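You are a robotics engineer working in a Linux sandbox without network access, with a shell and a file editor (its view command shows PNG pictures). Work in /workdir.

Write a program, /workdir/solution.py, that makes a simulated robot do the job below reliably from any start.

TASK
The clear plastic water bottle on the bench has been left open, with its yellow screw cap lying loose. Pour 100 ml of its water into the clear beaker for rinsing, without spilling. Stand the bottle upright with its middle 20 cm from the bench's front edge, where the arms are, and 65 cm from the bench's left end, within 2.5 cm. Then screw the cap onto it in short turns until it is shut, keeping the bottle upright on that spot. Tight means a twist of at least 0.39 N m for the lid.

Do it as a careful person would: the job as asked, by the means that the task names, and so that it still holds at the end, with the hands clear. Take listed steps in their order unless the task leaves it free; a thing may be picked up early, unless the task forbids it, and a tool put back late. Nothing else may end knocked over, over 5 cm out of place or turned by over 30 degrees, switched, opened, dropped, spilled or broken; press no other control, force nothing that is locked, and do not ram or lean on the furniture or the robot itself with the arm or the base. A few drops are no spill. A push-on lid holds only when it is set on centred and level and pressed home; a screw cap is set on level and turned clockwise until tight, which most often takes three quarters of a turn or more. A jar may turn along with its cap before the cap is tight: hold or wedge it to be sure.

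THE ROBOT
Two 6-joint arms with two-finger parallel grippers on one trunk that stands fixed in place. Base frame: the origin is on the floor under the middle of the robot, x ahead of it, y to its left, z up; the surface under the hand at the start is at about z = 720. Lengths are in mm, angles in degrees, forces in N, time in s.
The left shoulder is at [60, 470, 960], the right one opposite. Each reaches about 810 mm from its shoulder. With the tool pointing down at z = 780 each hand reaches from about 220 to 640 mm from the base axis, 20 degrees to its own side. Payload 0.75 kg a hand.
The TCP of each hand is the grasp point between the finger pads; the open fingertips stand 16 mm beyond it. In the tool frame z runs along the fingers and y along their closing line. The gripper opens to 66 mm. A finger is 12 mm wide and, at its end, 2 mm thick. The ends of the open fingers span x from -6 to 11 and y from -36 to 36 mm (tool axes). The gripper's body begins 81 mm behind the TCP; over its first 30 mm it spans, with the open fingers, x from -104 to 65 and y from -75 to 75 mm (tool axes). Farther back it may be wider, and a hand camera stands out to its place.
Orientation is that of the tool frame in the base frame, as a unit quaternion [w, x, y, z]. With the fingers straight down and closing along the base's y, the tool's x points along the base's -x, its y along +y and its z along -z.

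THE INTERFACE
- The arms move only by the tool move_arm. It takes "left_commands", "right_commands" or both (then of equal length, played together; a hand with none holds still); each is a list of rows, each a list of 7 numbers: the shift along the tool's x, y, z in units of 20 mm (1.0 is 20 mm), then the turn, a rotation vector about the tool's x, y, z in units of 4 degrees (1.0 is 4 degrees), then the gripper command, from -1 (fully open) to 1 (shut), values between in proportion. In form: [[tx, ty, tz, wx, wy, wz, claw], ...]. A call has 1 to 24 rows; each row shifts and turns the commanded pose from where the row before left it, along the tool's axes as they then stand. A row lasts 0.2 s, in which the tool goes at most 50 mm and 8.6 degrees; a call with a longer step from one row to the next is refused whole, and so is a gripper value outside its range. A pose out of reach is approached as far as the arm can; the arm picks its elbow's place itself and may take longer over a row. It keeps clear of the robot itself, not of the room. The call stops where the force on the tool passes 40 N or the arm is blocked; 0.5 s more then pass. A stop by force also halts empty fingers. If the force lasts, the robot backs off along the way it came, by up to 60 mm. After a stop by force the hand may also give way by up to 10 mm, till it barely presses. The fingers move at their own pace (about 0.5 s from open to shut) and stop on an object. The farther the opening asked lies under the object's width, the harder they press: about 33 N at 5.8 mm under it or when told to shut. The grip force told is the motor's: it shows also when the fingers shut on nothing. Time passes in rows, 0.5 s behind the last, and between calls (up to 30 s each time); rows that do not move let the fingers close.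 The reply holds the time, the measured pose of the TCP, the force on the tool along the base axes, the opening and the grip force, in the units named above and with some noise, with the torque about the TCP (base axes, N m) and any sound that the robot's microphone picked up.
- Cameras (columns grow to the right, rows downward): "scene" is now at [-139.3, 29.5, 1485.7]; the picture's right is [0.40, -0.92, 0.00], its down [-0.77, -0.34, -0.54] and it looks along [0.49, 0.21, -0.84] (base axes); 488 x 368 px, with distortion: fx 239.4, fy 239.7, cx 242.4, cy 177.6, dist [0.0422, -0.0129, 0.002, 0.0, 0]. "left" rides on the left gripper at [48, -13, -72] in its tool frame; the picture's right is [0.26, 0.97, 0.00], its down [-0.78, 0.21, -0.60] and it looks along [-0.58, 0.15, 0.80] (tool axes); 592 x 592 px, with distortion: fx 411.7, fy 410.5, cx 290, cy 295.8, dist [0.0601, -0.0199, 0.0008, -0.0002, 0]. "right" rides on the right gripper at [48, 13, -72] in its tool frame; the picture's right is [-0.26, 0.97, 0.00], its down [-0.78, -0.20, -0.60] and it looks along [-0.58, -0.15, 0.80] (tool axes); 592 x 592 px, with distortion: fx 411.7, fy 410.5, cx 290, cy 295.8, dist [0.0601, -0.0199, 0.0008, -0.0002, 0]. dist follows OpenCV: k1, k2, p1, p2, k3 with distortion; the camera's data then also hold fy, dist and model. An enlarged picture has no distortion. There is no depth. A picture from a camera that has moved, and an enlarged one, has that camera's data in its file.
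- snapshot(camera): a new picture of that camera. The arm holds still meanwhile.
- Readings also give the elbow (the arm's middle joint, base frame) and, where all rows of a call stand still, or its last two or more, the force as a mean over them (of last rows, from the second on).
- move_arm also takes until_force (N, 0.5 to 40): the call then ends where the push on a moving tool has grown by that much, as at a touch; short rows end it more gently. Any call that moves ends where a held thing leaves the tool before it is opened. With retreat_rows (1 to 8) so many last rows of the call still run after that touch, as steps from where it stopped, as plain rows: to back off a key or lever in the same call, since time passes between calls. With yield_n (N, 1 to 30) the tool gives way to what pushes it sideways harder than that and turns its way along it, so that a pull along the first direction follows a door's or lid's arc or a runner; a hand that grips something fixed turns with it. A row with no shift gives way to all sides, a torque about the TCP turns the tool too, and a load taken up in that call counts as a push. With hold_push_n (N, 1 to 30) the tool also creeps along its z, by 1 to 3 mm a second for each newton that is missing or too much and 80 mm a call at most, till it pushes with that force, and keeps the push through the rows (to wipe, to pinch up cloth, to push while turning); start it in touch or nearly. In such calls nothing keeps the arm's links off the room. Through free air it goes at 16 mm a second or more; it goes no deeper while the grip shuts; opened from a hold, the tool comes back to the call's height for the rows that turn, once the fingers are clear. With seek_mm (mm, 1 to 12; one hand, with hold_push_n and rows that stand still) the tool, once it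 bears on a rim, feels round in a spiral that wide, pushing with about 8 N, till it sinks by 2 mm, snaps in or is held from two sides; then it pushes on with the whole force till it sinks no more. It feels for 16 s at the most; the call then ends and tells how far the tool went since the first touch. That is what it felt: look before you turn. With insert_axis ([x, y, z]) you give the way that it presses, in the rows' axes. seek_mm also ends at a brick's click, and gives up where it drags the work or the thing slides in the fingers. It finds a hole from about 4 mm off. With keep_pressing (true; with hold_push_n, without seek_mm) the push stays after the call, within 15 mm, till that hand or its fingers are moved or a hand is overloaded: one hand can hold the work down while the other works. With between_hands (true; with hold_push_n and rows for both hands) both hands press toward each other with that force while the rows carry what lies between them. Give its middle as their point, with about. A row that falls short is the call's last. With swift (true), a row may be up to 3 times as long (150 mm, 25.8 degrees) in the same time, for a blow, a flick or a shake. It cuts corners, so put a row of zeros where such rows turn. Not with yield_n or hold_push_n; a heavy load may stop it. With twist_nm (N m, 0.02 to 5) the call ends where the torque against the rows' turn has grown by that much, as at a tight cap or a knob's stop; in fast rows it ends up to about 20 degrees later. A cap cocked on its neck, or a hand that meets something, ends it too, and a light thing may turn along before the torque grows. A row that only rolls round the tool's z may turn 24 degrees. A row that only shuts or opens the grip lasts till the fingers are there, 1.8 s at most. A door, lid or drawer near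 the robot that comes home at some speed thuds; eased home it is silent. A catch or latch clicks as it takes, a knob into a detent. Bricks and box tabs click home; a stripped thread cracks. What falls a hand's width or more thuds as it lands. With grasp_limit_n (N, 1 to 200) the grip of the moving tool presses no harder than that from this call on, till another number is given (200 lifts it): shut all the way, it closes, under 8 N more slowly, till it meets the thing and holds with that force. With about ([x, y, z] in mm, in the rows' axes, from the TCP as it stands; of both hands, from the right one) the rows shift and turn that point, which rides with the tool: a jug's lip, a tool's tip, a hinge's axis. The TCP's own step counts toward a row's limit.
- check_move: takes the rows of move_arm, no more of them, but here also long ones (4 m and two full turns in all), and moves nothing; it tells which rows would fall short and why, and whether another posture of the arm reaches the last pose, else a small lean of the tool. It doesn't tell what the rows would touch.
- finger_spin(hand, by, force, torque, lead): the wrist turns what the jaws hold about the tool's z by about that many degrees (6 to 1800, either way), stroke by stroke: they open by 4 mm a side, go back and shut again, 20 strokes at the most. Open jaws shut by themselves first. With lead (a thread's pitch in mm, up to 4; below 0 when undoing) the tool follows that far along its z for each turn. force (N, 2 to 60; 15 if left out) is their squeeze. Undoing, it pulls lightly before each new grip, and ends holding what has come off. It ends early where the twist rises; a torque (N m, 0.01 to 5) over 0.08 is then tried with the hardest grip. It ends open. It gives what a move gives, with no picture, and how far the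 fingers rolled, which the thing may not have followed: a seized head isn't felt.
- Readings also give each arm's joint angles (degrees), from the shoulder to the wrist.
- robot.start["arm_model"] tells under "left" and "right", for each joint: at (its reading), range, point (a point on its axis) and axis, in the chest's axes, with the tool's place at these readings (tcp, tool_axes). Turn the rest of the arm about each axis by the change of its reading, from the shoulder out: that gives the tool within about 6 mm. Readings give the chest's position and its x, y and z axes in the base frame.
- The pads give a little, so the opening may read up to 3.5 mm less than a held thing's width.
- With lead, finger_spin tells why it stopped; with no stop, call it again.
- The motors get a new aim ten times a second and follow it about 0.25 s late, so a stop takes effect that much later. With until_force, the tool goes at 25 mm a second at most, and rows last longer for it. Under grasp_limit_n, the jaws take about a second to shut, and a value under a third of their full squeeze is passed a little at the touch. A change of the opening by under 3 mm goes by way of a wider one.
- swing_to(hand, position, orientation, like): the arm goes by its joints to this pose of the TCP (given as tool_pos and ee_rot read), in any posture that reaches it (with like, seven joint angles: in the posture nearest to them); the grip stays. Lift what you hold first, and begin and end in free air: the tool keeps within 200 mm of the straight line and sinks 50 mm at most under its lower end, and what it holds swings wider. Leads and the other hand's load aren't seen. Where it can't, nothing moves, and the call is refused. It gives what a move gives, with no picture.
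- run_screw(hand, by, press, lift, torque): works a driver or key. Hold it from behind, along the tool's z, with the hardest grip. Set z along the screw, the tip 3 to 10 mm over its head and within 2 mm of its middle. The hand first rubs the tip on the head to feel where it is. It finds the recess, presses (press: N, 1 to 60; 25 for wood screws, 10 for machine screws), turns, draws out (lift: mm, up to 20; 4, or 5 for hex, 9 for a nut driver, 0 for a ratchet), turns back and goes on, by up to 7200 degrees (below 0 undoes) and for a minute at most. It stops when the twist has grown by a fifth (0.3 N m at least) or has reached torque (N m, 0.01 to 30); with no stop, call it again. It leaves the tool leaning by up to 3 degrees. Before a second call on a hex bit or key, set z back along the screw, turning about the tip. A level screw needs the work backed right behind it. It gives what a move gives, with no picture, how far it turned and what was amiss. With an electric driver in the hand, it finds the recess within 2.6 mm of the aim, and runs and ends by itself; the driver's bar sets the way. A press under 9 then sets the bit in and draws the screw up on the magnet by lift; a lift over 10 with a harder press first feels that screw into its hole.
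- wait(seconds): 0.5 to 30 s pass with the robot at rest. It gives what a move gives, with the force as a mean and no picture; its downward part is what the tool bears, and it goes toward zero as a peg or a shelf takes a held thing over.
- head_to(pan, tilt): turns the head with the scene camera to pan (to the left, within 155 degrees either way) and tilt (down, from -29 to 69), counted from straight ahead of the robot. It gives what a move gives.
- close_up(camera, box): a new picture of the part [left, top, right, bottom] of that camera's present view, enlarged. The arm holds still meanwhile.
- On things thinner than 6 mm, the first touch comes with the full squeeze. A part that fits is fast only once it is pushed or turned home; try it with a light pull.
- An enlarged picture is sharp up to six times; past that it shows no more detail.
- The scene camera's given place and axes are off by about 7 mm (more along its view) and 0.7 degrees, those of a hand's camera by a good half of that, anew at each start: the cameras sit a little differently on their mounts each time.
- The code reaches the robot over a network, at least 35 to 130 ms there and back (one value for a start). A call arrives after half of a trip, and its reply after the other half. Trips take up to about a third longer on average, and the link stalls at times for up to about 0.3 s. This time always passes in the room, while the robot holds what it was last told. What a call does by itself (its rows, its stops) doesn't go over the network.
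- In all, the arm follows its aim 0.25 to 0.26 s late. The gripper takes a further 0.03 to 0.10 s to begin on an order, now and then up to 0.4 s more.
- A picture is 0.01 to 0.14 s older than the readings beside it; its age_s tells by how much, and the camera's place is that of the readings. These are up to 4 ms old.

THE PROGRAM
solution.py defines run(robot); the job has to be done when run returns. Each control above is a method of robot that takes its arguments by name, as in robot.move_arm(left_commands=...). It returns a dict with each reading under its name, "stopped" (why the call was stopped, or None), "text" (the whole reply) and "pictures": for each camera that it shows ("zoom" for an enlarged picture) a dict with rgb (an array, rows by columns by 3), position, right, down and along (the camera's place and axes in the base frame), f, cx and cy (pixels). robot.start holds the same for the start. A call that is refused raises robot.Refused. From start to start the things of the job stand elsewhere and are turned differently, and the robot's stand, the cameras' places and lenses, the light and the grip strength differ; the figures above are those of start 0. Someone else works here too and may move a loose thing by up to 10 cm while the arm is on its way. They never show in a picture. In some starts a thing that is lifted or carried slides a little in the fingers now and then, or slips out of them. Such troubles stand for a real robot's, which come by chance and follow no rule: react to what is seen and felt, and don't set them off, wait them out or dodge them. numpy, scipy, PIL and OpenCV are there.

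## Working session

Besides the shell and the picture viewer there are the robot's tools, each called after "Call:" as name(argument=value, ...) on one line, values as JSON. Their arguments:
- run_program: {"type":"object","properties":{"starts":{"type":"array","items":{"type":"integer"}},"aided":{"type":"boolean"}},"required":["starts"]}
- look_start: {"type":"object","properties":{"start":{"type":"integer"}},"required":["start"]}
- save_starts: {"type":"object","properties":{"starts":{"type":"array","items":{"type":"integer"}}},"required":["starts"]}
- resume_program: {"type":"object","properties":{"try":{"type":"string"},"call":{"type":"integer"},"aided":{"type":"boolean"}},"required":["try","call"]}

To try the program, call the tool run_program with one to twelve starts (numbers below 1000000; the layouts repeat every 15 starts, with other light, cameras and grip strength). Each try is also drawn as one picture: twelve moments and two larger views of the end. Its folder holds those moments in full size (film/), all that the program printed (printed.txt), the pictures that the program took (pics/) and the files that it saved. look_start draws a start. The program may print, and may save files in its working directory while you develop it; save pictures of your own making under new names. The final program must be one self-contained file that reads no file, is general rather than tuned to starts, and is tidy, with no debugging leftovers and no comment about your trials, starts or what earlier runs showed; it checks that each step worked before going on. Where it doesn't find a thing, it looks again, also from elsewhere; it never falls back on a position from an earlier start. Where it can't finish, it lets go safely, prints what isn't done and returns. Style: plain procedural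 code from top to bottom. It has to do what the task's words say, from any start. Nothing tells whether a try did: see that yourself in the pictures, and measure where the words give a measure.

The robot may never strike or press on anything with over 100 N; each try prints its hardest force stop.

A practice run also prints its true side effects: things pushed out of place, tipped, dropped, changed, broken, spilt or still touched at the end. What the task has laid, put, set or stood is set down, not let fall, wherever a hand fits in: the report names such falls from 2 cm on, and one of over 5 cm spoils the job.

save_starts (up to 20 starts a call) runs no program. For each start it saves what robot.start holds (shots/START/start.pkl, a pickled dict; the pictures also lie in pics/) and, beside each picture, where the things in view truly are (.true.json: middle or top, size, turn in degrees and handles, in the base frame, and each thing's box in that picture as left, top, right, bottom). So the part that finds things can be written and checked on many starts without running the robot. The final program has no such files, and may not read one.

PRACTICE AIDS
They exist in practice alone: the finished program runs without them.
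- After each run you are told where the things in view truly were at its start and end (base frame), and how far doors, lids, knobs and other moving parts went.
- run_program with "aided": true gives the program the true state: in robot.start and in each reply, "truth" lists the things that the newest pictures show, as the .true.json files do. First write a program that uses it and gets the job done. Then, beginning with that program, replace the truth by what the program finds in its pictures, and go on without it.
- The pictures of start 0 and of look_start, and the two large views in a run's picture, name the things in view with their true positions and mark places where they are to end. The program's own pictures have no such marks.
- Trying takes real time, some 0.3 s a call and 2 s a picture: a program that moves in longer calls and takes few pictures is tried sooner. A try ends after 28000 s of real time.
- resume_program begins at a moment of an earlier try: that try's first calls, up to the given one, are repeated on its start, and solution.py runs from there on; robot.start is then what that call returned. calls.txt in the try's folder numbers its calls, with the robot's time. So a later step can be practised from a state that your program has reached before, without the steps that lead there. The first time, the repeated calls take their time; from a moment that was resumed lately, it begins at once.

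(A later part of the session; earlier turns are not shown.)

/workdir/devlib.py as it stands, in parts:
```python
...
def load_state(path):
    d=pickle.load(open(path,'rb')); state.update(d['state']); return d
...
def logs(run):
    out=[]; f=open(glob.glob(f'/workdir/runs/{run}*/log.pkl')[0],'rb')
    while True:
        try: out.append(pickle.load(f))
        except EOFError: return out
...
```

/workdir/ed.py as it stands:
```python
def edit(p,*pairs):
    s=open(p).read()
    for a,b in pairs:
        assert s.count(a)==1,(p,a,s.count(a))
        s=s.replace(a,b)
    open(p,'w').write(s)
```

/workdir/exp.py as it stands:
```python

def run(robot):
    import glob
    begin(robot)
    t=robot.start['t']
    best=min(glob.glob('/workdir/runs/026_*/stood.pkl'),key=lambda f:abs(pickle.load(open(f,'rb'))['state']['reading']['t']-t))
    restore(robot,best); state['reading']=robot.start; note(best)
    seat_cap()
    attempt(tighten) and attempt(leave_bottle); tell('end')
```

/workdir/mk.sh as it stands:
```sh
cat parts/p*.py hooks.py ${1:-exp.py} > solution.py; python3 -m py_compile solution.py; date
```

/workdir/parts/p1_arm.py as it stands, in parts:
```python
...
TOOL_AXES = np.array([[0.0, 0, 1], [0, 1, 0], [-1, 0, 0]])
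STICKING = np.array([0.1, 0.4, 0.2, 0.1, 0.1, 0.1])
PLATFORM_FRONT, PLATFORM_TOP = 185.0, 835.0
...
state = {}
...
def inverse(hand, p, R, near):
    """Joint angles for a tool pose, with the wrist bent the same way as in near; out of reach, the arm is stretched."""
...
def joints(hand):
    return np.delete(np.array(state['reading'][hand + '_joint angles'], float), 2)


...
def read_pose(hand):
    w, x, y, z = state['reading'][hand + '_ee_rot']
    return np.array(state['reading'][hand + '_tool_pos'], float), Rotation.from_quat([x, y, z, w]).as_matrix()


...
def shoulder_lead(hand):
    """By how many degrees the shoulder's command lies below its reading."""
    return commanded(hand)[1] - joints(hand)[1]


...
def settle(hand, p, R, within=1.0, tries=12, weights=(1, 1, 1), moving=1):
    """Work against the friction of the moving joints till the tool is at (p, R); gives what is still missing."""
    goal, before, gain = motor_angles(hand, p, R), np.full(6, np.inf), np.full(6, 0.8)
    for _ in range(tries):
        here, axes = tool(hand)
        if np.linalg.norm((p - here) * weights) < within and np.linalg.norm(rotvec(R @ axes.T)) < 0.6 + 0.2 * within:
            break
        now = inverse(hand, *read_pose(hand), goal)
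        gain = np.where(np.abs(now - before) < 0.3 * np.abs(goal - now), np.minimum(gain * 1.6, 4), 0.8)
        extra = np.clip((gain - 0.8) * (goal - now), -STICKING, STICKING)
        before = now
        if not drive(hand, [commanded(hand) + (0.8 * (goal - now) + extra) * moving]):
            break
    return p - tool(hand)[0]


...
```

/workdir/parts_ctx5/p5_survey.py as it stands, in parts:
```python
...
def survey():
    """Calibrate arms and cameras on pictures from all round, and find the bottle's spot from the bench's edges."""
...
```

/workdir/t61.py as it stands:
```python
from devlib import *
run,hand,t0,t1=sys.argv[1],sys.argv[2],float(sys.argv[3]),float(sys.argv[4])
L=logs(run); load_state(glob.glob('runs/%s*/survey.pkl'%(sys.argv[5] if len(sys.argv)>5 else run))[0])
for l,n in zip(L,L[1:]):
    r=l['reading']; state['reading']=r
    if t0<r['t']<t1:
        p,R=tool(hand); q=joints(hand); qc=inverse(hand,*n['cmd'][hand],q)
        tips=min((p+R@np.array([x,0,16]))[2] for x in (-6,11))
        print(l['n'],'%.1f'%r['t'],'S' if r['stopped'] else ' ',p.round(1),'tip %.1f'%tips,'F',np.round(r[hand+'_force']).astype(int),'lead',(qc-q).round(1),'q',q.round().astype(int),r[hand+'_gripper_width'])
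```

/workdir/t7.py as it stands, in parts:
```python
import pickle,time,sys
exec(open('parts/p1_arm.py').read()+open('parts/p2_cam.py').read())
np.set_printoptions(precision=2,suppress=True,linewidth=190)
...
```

```bash
cd /workdir && : > exp.py && ./mk.sh && cat > summ.py <<'EOF'
import sys,glob,re
nums=lambda s:[float(x) for x in re.findall(r'-?\d+\.?\d*',s)]
for r in sorted(glob.glob('/workdir/runs/%s*'%sys.argv[1])):
    N=open(r+'/notes.txt').read().splitlines(); out=[]
    print('==',r[-11:],N[0][7:],'end t',[l for l in N if l[:6].strip()[:1].isdigit()][-1][:6])
    print('  ml',' '.join('%.0f'%nums(l)[4] for l in N if ' dip ' in l and nums(l)[4]>0),'| bottle slides',' '.join('%.0f'%nums(l)[1] for l in N if ' follow ' in l and abs(nums(l)[1])>4),'| cap z',' '.join('%.1f'%nums(l)[3] for l in N if 'cap in hand' in l))
    sinks=[]
    for l in N:
        if ' rim [' in l and 'beaker' not in l: print('  rim',nums(l)[1:4],'shares',[nums(x)[4] for x in N[N.index(l)-6:N.index(l)] if ' ring ' in x],end=' '); t0=nums(l)[0]; sinks=[]
        if ' sink ' in l: sinks.append(nums(l))
        if 'lowered again' in l:
            near=[s for s in sinks if s[3]<1.5][:1]
            print('landing',near and near[0][1:4],'final',nums(l)[1:4],'steps',len(sinks),'%.0fs'%(nums(l)[0]-t0))
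        if 'TROUBLE' in l or 'SOUND' in l or ('STOPPED' in l and 'torque grew' not in l): print('  !',l[:130])
    print('  strokes',sum(' stroke ' in l for l in N),'approaches',sum('nod left' in l for l in N),'regrips',sum('bottle in hand' in l for l in N),'winds',' '.join('%.2f'%nums(l)[1] if ' wind ' in l else '/' for l in N if ' wind ' in l or ' stroke ' in l).lstrip('/ '))
    T=[l for l in N if l.startswith('  T') and 'lid' in l]
    if T:
        i=[k for k,l in enumerate(T) if 'seated' in l]
        if i:
            ys=[nums(l[l.index('lid'):])[4]-nums(l[l.index('bottle'):])[4] for l in T[i[-1]:] if 'bottle' in l]
            print('  turn %.0f'%sum((a-b+90)%360-90 for a,b in zip(ys,ys[1:])),'max tilt',max(nums(l[l.index('bottle'):])[3] for l in T[i[-1]:] if 'bottle' in l),T[-1][2:])
    print('  ',[l[7:] for l in N if re.match(r' *\d+\.\d end ',l)])
EOF
python3 summ.py 026_start74
```

```text
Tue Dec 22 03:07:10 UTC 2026
== 026_start74 survey [349.96   9.78] -1.70 end t  688.9
  ml 20 61 81 96 96 96 96 96 98 98 | bottle slides  | cap z 12.1 12.1 12.3 12.2 12.0
  rim [351.73, 7.85, 939.79] shares [0.77, 0.81] landing [-0.05, -0.92, 0.46] final [0.05, -1.72, -6.27] steps 23 62s
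  strokes 8 approaches 1 regrips 3 winds 0.22 0.33 0.34 0.36 0.44 0.43 0.47 0.45 / 0.24 0.49 0.57
  turn 261 max tilt 1.0 T end 688.9 bottle 349,7,826 t0 y25; beaker 429,109,767 t0 y-161; lid 349,7,930 t0 y57;
   ['end 8.73']
```

Call:
run_program(starts=[49,56,69], aided=true)

```text
start 49: the program ran to its end; ended at 1026 s after 735 calls; force stops 3, the hardest at 40 N; side effects: none; picture: runs/027_start49/film.png
truly, at the start (base frame, mm): deionised water bottle middle [559.0, -48.0, 826.0], turned 95.0 degrees; lab beaker middle [372.0, 182.0, 767.0], turned 106.0 degrees; bench top top [560.0, -320.0, 720.0], turned -90.0 degrees; lid middle [340.0, 100.0, 726.0], turned -90.0 degrees; sponge middle [520.0, 230.0, 735.0]; tester socket contacts middle [648.0, 100.0, 773.0], slid to -0.0 (shut 0.0, open 2.0); creased connector part middle [559.0, -190.0, 736.0], turned -105.0 degrees; test button middle [650.0, 18.0, 776.0], slid to -0.0 (shut 0.0, open 3.0); lot card middle [540.0, -300.0, 721.0], turned -95.0 degrees
truly, at the end (base frame, mm): deionised water bottle middle [400.0, 10.0, 826.0], turned 109.0 degrees; lab beaker middle [371.0, 271.0, 767.0], turned 103.0 degrees; bench top top [560.0, -320.0, 720.0], turned -90.0 degrees; lid middle [400.0, 10.0, 930.0], turned -14.0 degrees; lot card middle [540.0, -300.0, 721.0], turned -95.0 degrees; creased connector part middle [559.0, -190.0, 736.0], turned -105.0 degrees; connector part middle [554.0, -385.0, 736.0], turned -98.0 degrees; part tray middle [700.0, -300.0, 724.0], turned -90.0 degrees; ioniser fan middle [620.0, 548.0, 835.0], turned to -0.0 degrees (shut 0.0, open 360.0); connector part middle [723.0, -277.0, 739.0], turned -93.0 degrees; connector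 part middle [723.0, -230.0, 739.0], turned -87.0 degrees; tester switch middle [607.0, 0.0, 746.0], turned to -12.0 degrees (shut -12.0, open 12.0); connector part middle [723.0, -324.0, 739.0], turned -82.0 degrees; connector part middle [723.0, -371.0, 739.0], turned -96.0 degrees; test button middle [650.0, 18.0, 776.0], slid to -0.0 (shut 0.0, open 3.0); bench ioniser middle [620.0, 547.0, 812.0], turned -90.0 degrees
truly, parts that move: tester socket contacts slides from 0 (shut) to 2 (open) mm: -0 at the start, -0 to -0 on the way, -0 at the end; test button slides from 0 (shut) to 3 (open) mm: -0 at the start, -0 to -0 on the way, -0 at the end; ioniser fan turns from 0 (shut) to 360 (open) degrees: -0 at the start, -0 to -0 on the way, -0 at the end; ioniser switch turns from -12 (shut) to 12 (open) degrees: -12 at the start, -12 to -12 on the way, -12 at the end; flux remover spray trigger turns from 0 (shut) to 20 (open) degrees: -0 at the start, -0 to -0 on the way, -0 at the end; tester switch turns from -12 (shut) to 12 (open) degrees: -12 at the start, -12 to -12 on the way, -12 at the end; parts scale tare button slides from 0 (shut) to 2 (open) mm: -0 at the start, -0 to -0 on the way, -0 at the end; board two forty-three socket contacts slides from 0 (shut) to 2 (open) mm: -0 at the start, -0 to -0 on the way, -0 at the end
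pour: the beaker is no longer where it was
pour: the bottle has slid far in the hand
Poured 99 ml; the bottle stands shut on its spot.

start 56: the program ran to its end; ended at 710 s after 558 calls; force stops 0; side effects: none; picture: runs/027_start56/film.png
truly, at the start (base frame, mm): deionised water bottle middle [360.0, -58.0, 826.0], turned 10.0 degrees; lab beaker middle [586.0, -31.0, 767.0], turned 166.0 degrees; bench top top [610.0, -320.0, 720.0], turned -90.0 degrees; lid middle [390.0, 100.0, 726.0], turned -90.0 degrees
truly, at the end (base frame, mm): deionised water bottle middle [455.0, 13.0, 826.0], turned -20.0 degrees; lab beaker middle [586.0, -31.0, 767.0], turned 166.0 degrees; bench top top [610.0, -320.0, 720.0], turned -90.0 degrees; lid middle [455.0, 13.0, 930.0], turned 61.0 degrees; lot card middle [590.0, -300.0, 721.0], turned -95.0 degrees; creased connector part middle [609.0, -190.0, 736.0], turned -105.0 degrees; ioniser fan middle [670.0, 549.0, 835.0], turned to -0.0 degrees (shut 0.0, open 360.0); part tray middle [750.0, -300.0, 724.0], turned -90.0 degrees; tester switch middle [657.0, 0.0, 746.0], turned to -12.0 degrees (shut -12.0, open 12.0)
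truly, parts that move: ioniser fan turns from 0 (shut) to 360 (open) degrees: -0 at the start, -0 to -0 on the way, -0 at the end; ioniser switch turns from -12 (shut) to 12 (open) degrees: -12 at the start, -12 to -12 on the way, -12 at the end; tester socket contacts slides from 0 (shut) to 2 (open) mm: -0 at the start, -0 to -0 on the way, -0 at the end; flux remover spray trigger turns from 0 (shut) to 20 (open) degrees: -0 at the start, -0 to -0 on the way, -0 at the end; test button slides from 0 (shut) to 3 (open) mm: -0 at the start, -0 to -0 on the way, -0 at the end; tester switch turns from -12 (shut) to 12 (open) degrees: -12 at the start, -12 to -12 on the way, -12 at the end; parts scale tare button slides from 0 (shut) to 2 (open) mm: -0 at the start, -0 to -0 on the way, -0 at the end
Poured 98 ml; the bottle stands shut on its spot.

start 69: the program ran to its end; ended at 716 s after 563 calls; force stops 0; side effects: none; picture: runs/027_start69/film.png
truly, at the start (base frame, mm): deionised water bottle middle [495.0, -102.0, 826.0], turned -68.0 degrees; lab beaker middle [472.0, 99.0, 767.0], turned 36.0 degrees; bench top top [510.0, -320.0, 720.0], turned -90.0 degrees; lid middle [290.0, 100.0, 726.0], turned -90.0 degrees; creased connector part middle [509.0, -190.0, 736.0], turned -105.0 degrees; lot card middle [490.0, -300.0, 721.0], turned -95.0 degrees; tester switch middle [557.0, 0.0, 746.0], turned to -12.0 degrees (shut -12.0, open 12.0); test button middle [600.0, 18.0, 776.0], slid to -0.0 (shut 0.0, open 3.0); sponge middle [470.0, 230.0, 735.0]; connector part middle [504.0, -385.0, 736.0], turned -98.0 degrees; tester socket contacts middle [598.0, 100.0, 773.0], slid to -0.0 (shut 0.0, open 2.0)
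truly, at the end (base frame, mm): deionised water bottle middle [350.0, 6.0, 826.0], turned -60.0 degrees; lab beaker middle [472.0, 99.0, 767.0], turned 36.0 degrees; bench top top [510.0, -320.0, 720.0], turned -90.0 degrees; lid middle [350.0, 6.0, 930.0], turned 144.0 degrees; lot card middle [490.0, -300.0, 721.0], turned -95.0 degrees; creased connector part middle [509.0, -190.0, 736.0], turned -105.0 degrees; ioniser fan middle [570.0, 549.0, 835.0], turned to -0.0 degrees (shut 0.0, open 360.0); part tray middle [650.0, -300.0, 724.0], turned -90.0 degrees; connector part middle [673.0, -276.0, 739.0], turned -93.0 degrees; connector part middle [673.0, -230.0, 739.0], turned -87.0 degrees; bench ioniser middle [570.0, 547.0, 812.0], turned -90.0 degrees; connector part middle [673.0, -324.0, 739.0], turned -82.0 degrees; connector part middle [673.0, -370.0, 739.0], turned -96.0 degrees; tester switch middle [557.0, 0.0, 746.0], turned to -12.0 degrees (shut -12.0, open 12.0); test button middle [600.0, 18.0, 776.0], slid to -0.0 (shut 0.0, open 3.0); parts scale tare button middle [714.0, -125.0, 739.0], slid to -0.0 (shut 0.0, open 2.0)
truly, parts that move: tester switch turns from -12 (shut) to 12 (open) degrees: -12 at the start, -12 to -12 on the way, -12 at the end; test button slides from 0 (shut) to 3 (open) mm: -0 at the start, -0 to -0 on the way, -0 at the end; tester socket contacts slides from 0 (shut) to 2 (open) mm: -0 at the start, -0 to -0 on the way, -0 at the end; ioniser fan turns from 0 (shut) to 360 (open) degrees: -0 at the start, -0 to -0 on the way, -0 at the end; ioniser switch turns from -12 (shut) to 12 (open) degrees: -12 at the start, -12 to -12 on the way, -12 at the end; flux remover spray trigger turns from 0 (shut) to 20 (open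) degrees: -0 at the start, -0 to -0 on the way, -0 at the end; parts scale tare button slides from 0 (shut) to 2 (open) mm: -0 at the start, -0 to -0 on the way, -0 at the end; board two forty-three socket contacts slides from 0 (shut) to 2 (open) mm: -0 at the start, -0 to -0 on the way, -0 at the end
Poured 100 ml; the bottle stands shut on its spot.
```

```bash
cd /workdir && python3 summ.py 027; grep -v "level\|follow\|confirm beaker rim" runs/027_start49/notes.txt | sed -n 12,62p | cut -c1-150
```

```text
== 027_start49 survey [406.    10.04] 2.40 end t 1024.5
  ml 27 65 87 97 100 | bottle slides 5 | cap z 14.0 13.6 13.8 13.8 14.0
  !  189.2 TROUBLE the beaker is no longer where it was
  !  399.7 TROUBLE the bottle has slid far in the hand
  !  747.9 STOPPED move_arm stopped in row 1 (left hand): the force on the tool passed its limit at 40 N (the readings are from after 
  !  750.8 STOPPED move_arm stopped in row 1 (left hand): the force on the tool passed its limit at 40 N (the readings are from after 
  !  753.8 STOPPED move_arm stopped in row 1 (left hand): the force on the tool passed its limit at 40 N (the readings are from after 
  rim [405.46, 10.14, 940.43] shares [0.94, 0.74] landing [0.6, 0.02, 0.18] final [1.43, -1.08, -8.48] steps 13 35s
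  strokes 9 approaches 1 regrips 3 winds -0.17 0.06 0.37 0.42 0.44 0.48 0.61 / 0.22 0.46 0.53 0.55 0.61
  turn 263 max tilt 1.0 T end 1024.5 bottle 400,10,826 t0 y109; beaker 371,271,767 t0 y103; lid 400,10,930 t0 y-14;
   ['end 3.15']
== 027_start56 survey [455.85  17.69] 2.91 end t  708.9
  ml 14 51 77 92 98 | bottle slides 33 -4 9 | cap z 15.0 14.1 14.6 14.5 14.3
  rim [455.9, 18.25, 939.61] shares [0.9, 0.84] landing [-1.64, 0.12, -2.45] final [1.49, -0.71, -6.73] steps 13 39s
  strokes 9 approaches 2 regrips 3 winds -0.04 0.21 0.47 0.51 0.57 / 0.22 0.47 0.43 0.50 0.49 0.46 0.62
  turn 262 max tilt 2.0 T end 708.9 bottle 455,13,826 t0 y-20; beaker 586,-31,767 t0 y166; lid 455,13,930 t0 y61;
   ['end 0.82']
== 027_start69 survey [350.03   7.21] -1.15 end t  714.9
  ml 19 63 83 94 96 98 100 | bottle slides 23 5 | cap z 11.6 12.1 11.8 12.0 11.9
  rim [348.86, 7.21, 939.7] shares [0.81, 0.84] landing [-0.29, 0.17, 1.03] final [1.44, -1.43, -5.75] steps 13 31s
  strokes 9 approaches 1 regrips 4 winds -0.13 0.13 0.41 0.42 0.45 0.48 0.59 / 0.25 0.49 0.55
  turn 263 max tilt 0.0 T end 714.9 bottle 350,6,826 t0 y-60; beaker 472,99,767 t0 y36; lid 350,6,930 t0 y144;
   ['end 3.71']
 163.3 standing [ 0.53  0.28 -0.3 ] 2.21
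 173.8 standing [4.16 3.38 0.59] 1.91
 173.8 bottle in hand [-95.79  -0.2  -12.5 ] [-0.98  0.   -0.18] 60.00 27.10
  T gripped 173.8 bottle 562,-45,827 t0 y101; beaker 372,182,767 t0 y106; lid 340,100,726 t0 y-90;
KEPT taken call 128
 180.2 pour yaw 0.59 25
 183.9 watch 1.00 125
 189.2 confirm beaker [-8.1 18.6] 0.08
 189.2 TROUBLE the beaker is no longer where it was
  T trouble 189.2 bottle 444,87,987 t5 y81; beaker 364,272,767 t0 y104; lid 340,100,726 t0 y-90;
 205.7 find beaker [368.  274.5] 0.89
KEPT taken call 148
 212.6 find cap [346. 101.] 0.99
 222.9 confirm beaker [ 0.6 -0.6] 0.43
  T pinched 231.1 bottle 428,-260,993 t1 y96; beaker 364,273,768 t1 y103; lid 340,100,726 t0 y-90;
  T carried 241.2 bottle 428,-259,994 t1 y96; beaker 335,231,787 t1 y103; lid 340,100,726 t0 y-90;
  T released 248.0 bottle 428,-259,994 t1 y96; beaker 336,227,767 t0 y103; lid 340,100,726 t0 y-90;
 257.1 find beaker [341.  229.5] 0.85
 257.1 pour yaw 0.26 30
 262.9 watch 1.00 125
 268.2 confirm beaker [-0.3  0.3] 0.92
 268.2 rim, foot [341.  229.8] [341. 231.] [340.7 229.8]
 281.6 nod right -3.28 -0.48
KEPT tilted call 210
 299.2 dip 2.70 70.70 74.34 0.00 [-0.38  1.29  0.25]
 310.6 dip 2.70 73.40 76.99 0.00 [-0.13  1.26  0.38]
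 322.1 dip 2.70 76.10 79.40 0.00 [-0.12  1.53  1.54]
 333.7 dip 2.70 78.80 82.65 0.00 [-0.66  1.04  0.56]
 345.3 dip 2.70 81.50 84.94 0.00 [-3.11 -1.67  0.46]
 356.7 dip 2.70 84.20 87.25 0.00 [-2.99 -1.54  1.12]
 363.8 nod right -3.58 -0.78
 375.1 dip 2.70 83.90 85.72 0.00 [ 1.91 -0.57  2.1 ]
 386.6 dip 2.70 86.60 88.37 0.00 [ 2.73 -0.59  3.94]
 398.0 dip 2.70 89.30 90.86 0.00 [ 2.75 -0.4   5.13]
 399.7 TROUBLE the bottle has slid far in the hand
  T trouble 399.7 bottle 426,152,869 t83 y61; beaker 336,227,767 t0 y103; lid 340,100,726 t0 y-90;
 424.4 find beaker [341.  229.5] 0.84
 430.3 stand 0.59 45
  T down 456.1 bottle 564,-44,827 t1 y90; beaker 336,227,767 t0 y103; lid 340,100,726 t0 y-90;
 468.9 standing [-1.31 -0.25  0.28] 2.06
 473.9 standing [ 0.53  0.53 -0.03] 2.15
 482.8 standing [0.   0.25 0.  ] 2.21
 494.3 standing [1.56 1.56 0.28] 1.85
 494.3 bottle in hand [-93.61  -0.25 -15.13] [-0.99 -0.   -0.17] 58.80 27.80
  T stood 494.3 bottle 562,-43,827 t0 y90; beaker 336,227,767 t0 y103; lid 340,100,726 t0 y-90;
KEPT taken call 348
 500.4 pour yaw 0.21 30
 504.9 watch 1.00 125
 510.2 confirm beaker [-0.6  0. ] 0.92
 510.2 rim, foot [340.7  229.65] [340.85 230.85] [340.4 229.5]
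 523.9 nod right -3.39 -0.39
```

```bash
cd /workdir && awk '$1+0>170 && $1+0<430' runs/027_start49/notes.txt | grep " follow" | cut -c1-70; awk '/^  T/{if(p)print;next} {p=($1+0>690 && $1+0<775)} p' runs/027_start49/notes.txt | cut -c1-150; python3 t61.py 027_start49 left 738 760 | cut -c1-170
```

```text
 180.2 follow [ 0.22  0.   -1.6 ] -0.95 1.90 60.00
 199.5 follow [ 0.1   0.   -0.69] -0.41 1.89 60.00
 205.7 follow [-0.15  0.    1.11] 0.60 1.87 60.40
 209.6 follow [ 0.03  0.   -0.44] -0.11 1.87 60.40
 212.6 follow [0.  0.  0.1] -0.01 1.87 60.40
 271.2 follow [ 1.53  0.   -6.4 ] -1.96 1.71 59.00
 289.4 follow [ 0.04  0.   -0.2 ] -0.11 1.67 59.00
 300.8 follow [0.17 0.   0.21] 0.20 1.66 59.00
 312.2 follow [-0.2   0.   -0.04] -0.10 1.71 59.00
 323.8 follow [ 0.04  0.   -0.16] -0.10 1.71 59.00
 335.4 follow [ 0.89  0.   -3.09] -1.04 1.70 59.10
 347.0 follow [0. 0. 0.] 0.00 1.69 59.10
 358.4 follow [ 2.04  0.   -5.  ] -3.32 1.67 59.10
 376.8 follow [ 0.05  0.   -0.04] -0.10 1.67 59.10
 388.3 follow [ 0.    0.   -0.14] 0.00 1.68 59.10
 399.7 follow [ 2.72  0.   -5.7 ] -3.95 1.69 59.10
 416.1 follow [-0.01  0.    1.01] 0.41 1.61 58.80
 424.4 follow [-0.06  0.   -0.48] -0.30 1.57 58.80
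 428.3 follow [-0.06  0.    0.14] 0.10 1.55 58.80
 696.6 follow [0.17 0.   0.32] 0.20 1.84 58.40
 706.9 follow [-0.2   0.   -0.17] -0.10 1.85 58.40
 714.4 follow [0.   0.   0.12] 0.00 1.75 58.40
 714.4 find filled beaker [341.  229.5] 0.64
 721.2 confirm filled beaker [ 0.3 -0.6] 0.50
  T pinched 730.2 bottle 426,-260,999 t1 y85; beaker 336,228,768 t1 y102; lid 340,100,726 t0 y-90;
  T carried 741.2 bottle 426,-260,1000 t2 y85; beaker 364,274,775 t1 y103; lid 340,100,726 t0 y-90;
 747.9 STOPPED move_arm stopped in row 1 (left hand): the force on the tool passed its limit at 40 N (the readings are from after the stop); the comma
 750.8 STOPPED move_arm stopped in row 1 (left hand): the force on the tool passed its limit at 40 N (the readings are from after the stop); the comma
 753.8 STOPPED move_arm stopped in row 1 (left hand): the force on the tool passed its limit at 40 N (the readings are from after the stop); the comma
  T released 755.3 bottle 426,-261,1000 t2 y85; beaker 371,271,767 t0 y103; lid 340,100,726 t0 y-90;
 763.7 find filled beaker [375.5 273. ] 0.59
 763.7 find cap [346. 101.] 0.99
 763.7 cap grip 1.00 -17.22
 772.2 confirm lying cap [-0.6 -0.3] 1.22
479 738.4   [381.4 282.9 825.6] tip 806.8 F [-2 -1 -9] lead [-0.1 -1.1 -0.  -0.4 -0.5  0.5] q [ 28  11 130  12  22 -21] 4.1
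480 739.5   [385.5 289.3 826. ] tip 807.2 F [ 2 -2 -8] lead [-0.3 -0.8  0.  -0.2 -0.4  0.2] q [ 27  11 130  14  22 -24] 4.1
481 740.3   [389.9 296.9 826.4] tip 807.6 F [ 2 -3 -6] lead [-0.5 -0.6 -0.1 -0.2  0.  -0.1] q [ 25  11 130  15  22 -26] 4.1
482 741.2   [388.7 300.3 825.5] tip 806.7 F [-7  1 -4] lead [-0.3 -0.2 -0.1 -0.3 -0.5  0. ] q [ 24  11 130  16  23 -27] 4.1
484 742.2   [390.2 299.4 825.9] tip 807.1 F [-6  1  4] lead [-0.1  0.7  0.1 -0.5 -1.3  0.2] q [ 24  11 130  16  22 -28] 4.1
485 743.1   [391.3 299.5 819.6] tip 800.8 F [ 4 -2  6] lead [-0.   0.9  0.4 -0.8 -0.8  0.8] q [ 24  12 130  17  21 -29] 4.1
486 743.9   [392.1 300.  817.9] tip 799.1 F [ 4  0 10] lead [-0.   1.1  0.5 -0.4 -0.5  0.1] q [ 24  12 130  17  20 -28] 4.1
487 744.8   [392.1 300.8 817.2] tip 798.4 F [ 6  0 12] lead [ 0.1  1.4  0.5 -0.2 -0.2 -0.5] q [ 24  12 130  16  20 -28] 4.1
488 745.6   [391.8 300.  817.4] tip 798.6 F [-2  5 18] lead [ 0.1  2.   0.5  0.3 -0.2 -0.8] q [ 24  12 130  17  20 -29] 4.1
489 746.6   [392.2 299.8 817.3] tip 798.4 F [-5  8 29] lead [ 0.4  3.   0.6 -0.9 -0.5  0.5] q [ 24  12 130  19  20 -31] 4.1
490 747.9 S [393.1 299.5 816.9] tip 798.0 F [4 0 2] lead [-0.   0.  -0.   0.2 -0.  -0.2] q [ 24  12 130  18  19 -30] 4.5
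491 748.7   [393.5 299.4 817. ] tip 798.1 F [0 1 8] lead [ 0.1  1.1  0.1  0.5 -0.2 -0.6] q [ 24  12 130  18  19 -30] 4.1
492 749.6   [393.9 299.3 817. ] tip 798.1 F [-3  4 26] lead [ 0.3  2.5  0.3  0.6 -0.2 -0.7] q [ 24  12 130  18  19 -30] 4.1
493 750.8 S [394.9 298.9 816.9] tip 797.9 F [ 0 -1  2] lead [-0.  -0.1  0.   0.  -0.  -0. ] q [ 24  12 130  18  19 -30] 4.4
494 751.7   [394.7 298.7 816.9] tip 797.9 F [-9  7 14] lead [-0.   1.5  0.1  1.2 -0.2 -1.7] q [ 24  12 130  18  19 -29] 4.4
495 752.8   [395.6 298.3 816.8] tip 797.8 F [-14  11  31] lead [ 0.2  3.3  0.3  0.8 -0.3 -1.2] q [ 24  13 130  19  19 -31] 4.4
496 753.8 S [397.3 298.1 816.6] tip 797.6 F [0 0 0] lead [-0.   0.  -0.   0.3  0.1 -0.3] q [ 24  13 130  20  18 -32] 4.5
497 755.3   [396.1 298.7 816.2] tip 797.2 F [0 1 1] lead [-0.1  0.  -0.   1.1 -0.4 -1.1] q [ 24  13 130  19  18 -31] 26.1
499 757.1   [385.7 302.4 854.6] tip 836.0 F [ -2   1 -12] lead [-0.1 -1.3 -0.2  0.9 -0.2 -1.1] q [ 24   6 128  11  30 -22] 26.1
500 758.5   [386.3 302.4 855.9] tip 837.2 F [ 5  0 -8] lead [-0.2 -1.1 -0.1  1.2 -0.4 -1.4] q [ 25   6 128  10  30 -22] 49.3
```

```bash
cd /workdir && python3 - <<'EOF'
from ed import edit
edit('parts/p1_arm.py',
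("""        now = inverse(hand, *read_pose(hand), goal)
""","""        now = inverse(hand, *read_pose(hand), goal)
        if goal[1] > now[1] and shoulder_lead(hand) > BEARING_LEAD:
            break
"""),
("till the tool is at (p, R); gives what is still missing.","till the tool is at (p, R) or bears on something."),
("STICKING = np.array([0.1, 0.4, 0.2, 0.1, 0.1, 0.1])","STICKING, BEARING_LEAD = np.array([0.1, 0.4, 0.2, 0.1, 0.1, 0.1]), 1.9"))
EOF
cat > t67.py <<'EOF'
from devlib import *
for run in sorted(glob.glob('runs/027_*'))+sorted(glob.glob('runs/026_*')):
    L=logs(os.path.basename(run)); load_state(run+'/survey.pkl'); out={'left':[],'right':[]}
    for l,n,m in zip(L,L[1:],L[2:]):
        if l['control']!='move_arm' or l['reading']['t']<90: continue
        h='left' if 'left_commands' in l['args'] else 'right'
        state['reading']=l['reading']; q=joints(h); lead=inverse(h,*n['cmd'][h],q)[1]-q[1]
        if lead>1.5: out[h].append('%.0f:%.1f'%(l['reading']['t'],lead))
    print(run[-11:],'L',*out['left'][:22],'R',*out['right'][:10])
EOF
python3 t67.py; ./mk.sh
```

```text
027_start49 L 267:1.7 746:2.0 747:3.0 750:2.5 752:1.5 753:3.3 875:1.7 1011:6.8 R
027_start56 L 527:1.6 527:1.7 528:2.0 R
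027_start69 L 575:1.6 576:1.9 576:2.2 577:2.5 702:1.9 R 191:1.6 249:2.0 525:1.9
026_start49 L 475:11.8 595:10.5 721:10.6 835:11.9 R
026_start56 L 626:13.8 R
026_start58 L 477:13.7 593:14.1 705:14.2 850:1.6 850:1.8 851:2.1 852:2.3 R 764:1.7
026_start62 L 453:14.0 572:13.9 690:13.6 800:13.5 R
026_start63 L 447:15.0 559:14.8 672:14.1 776:14.8 R
026_start67 L 457:15.7 573:15.2 696:15.5 825:14.7 R 515:1.5
026_start69 L 448:12.6 455:24.2 585:12.3 591:24.5 R 652:1.7
026_start74 L 545:1.5 546:1.8 547:1.9 547:2.2 548:2.5 R
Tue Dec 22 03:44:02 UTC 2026
```

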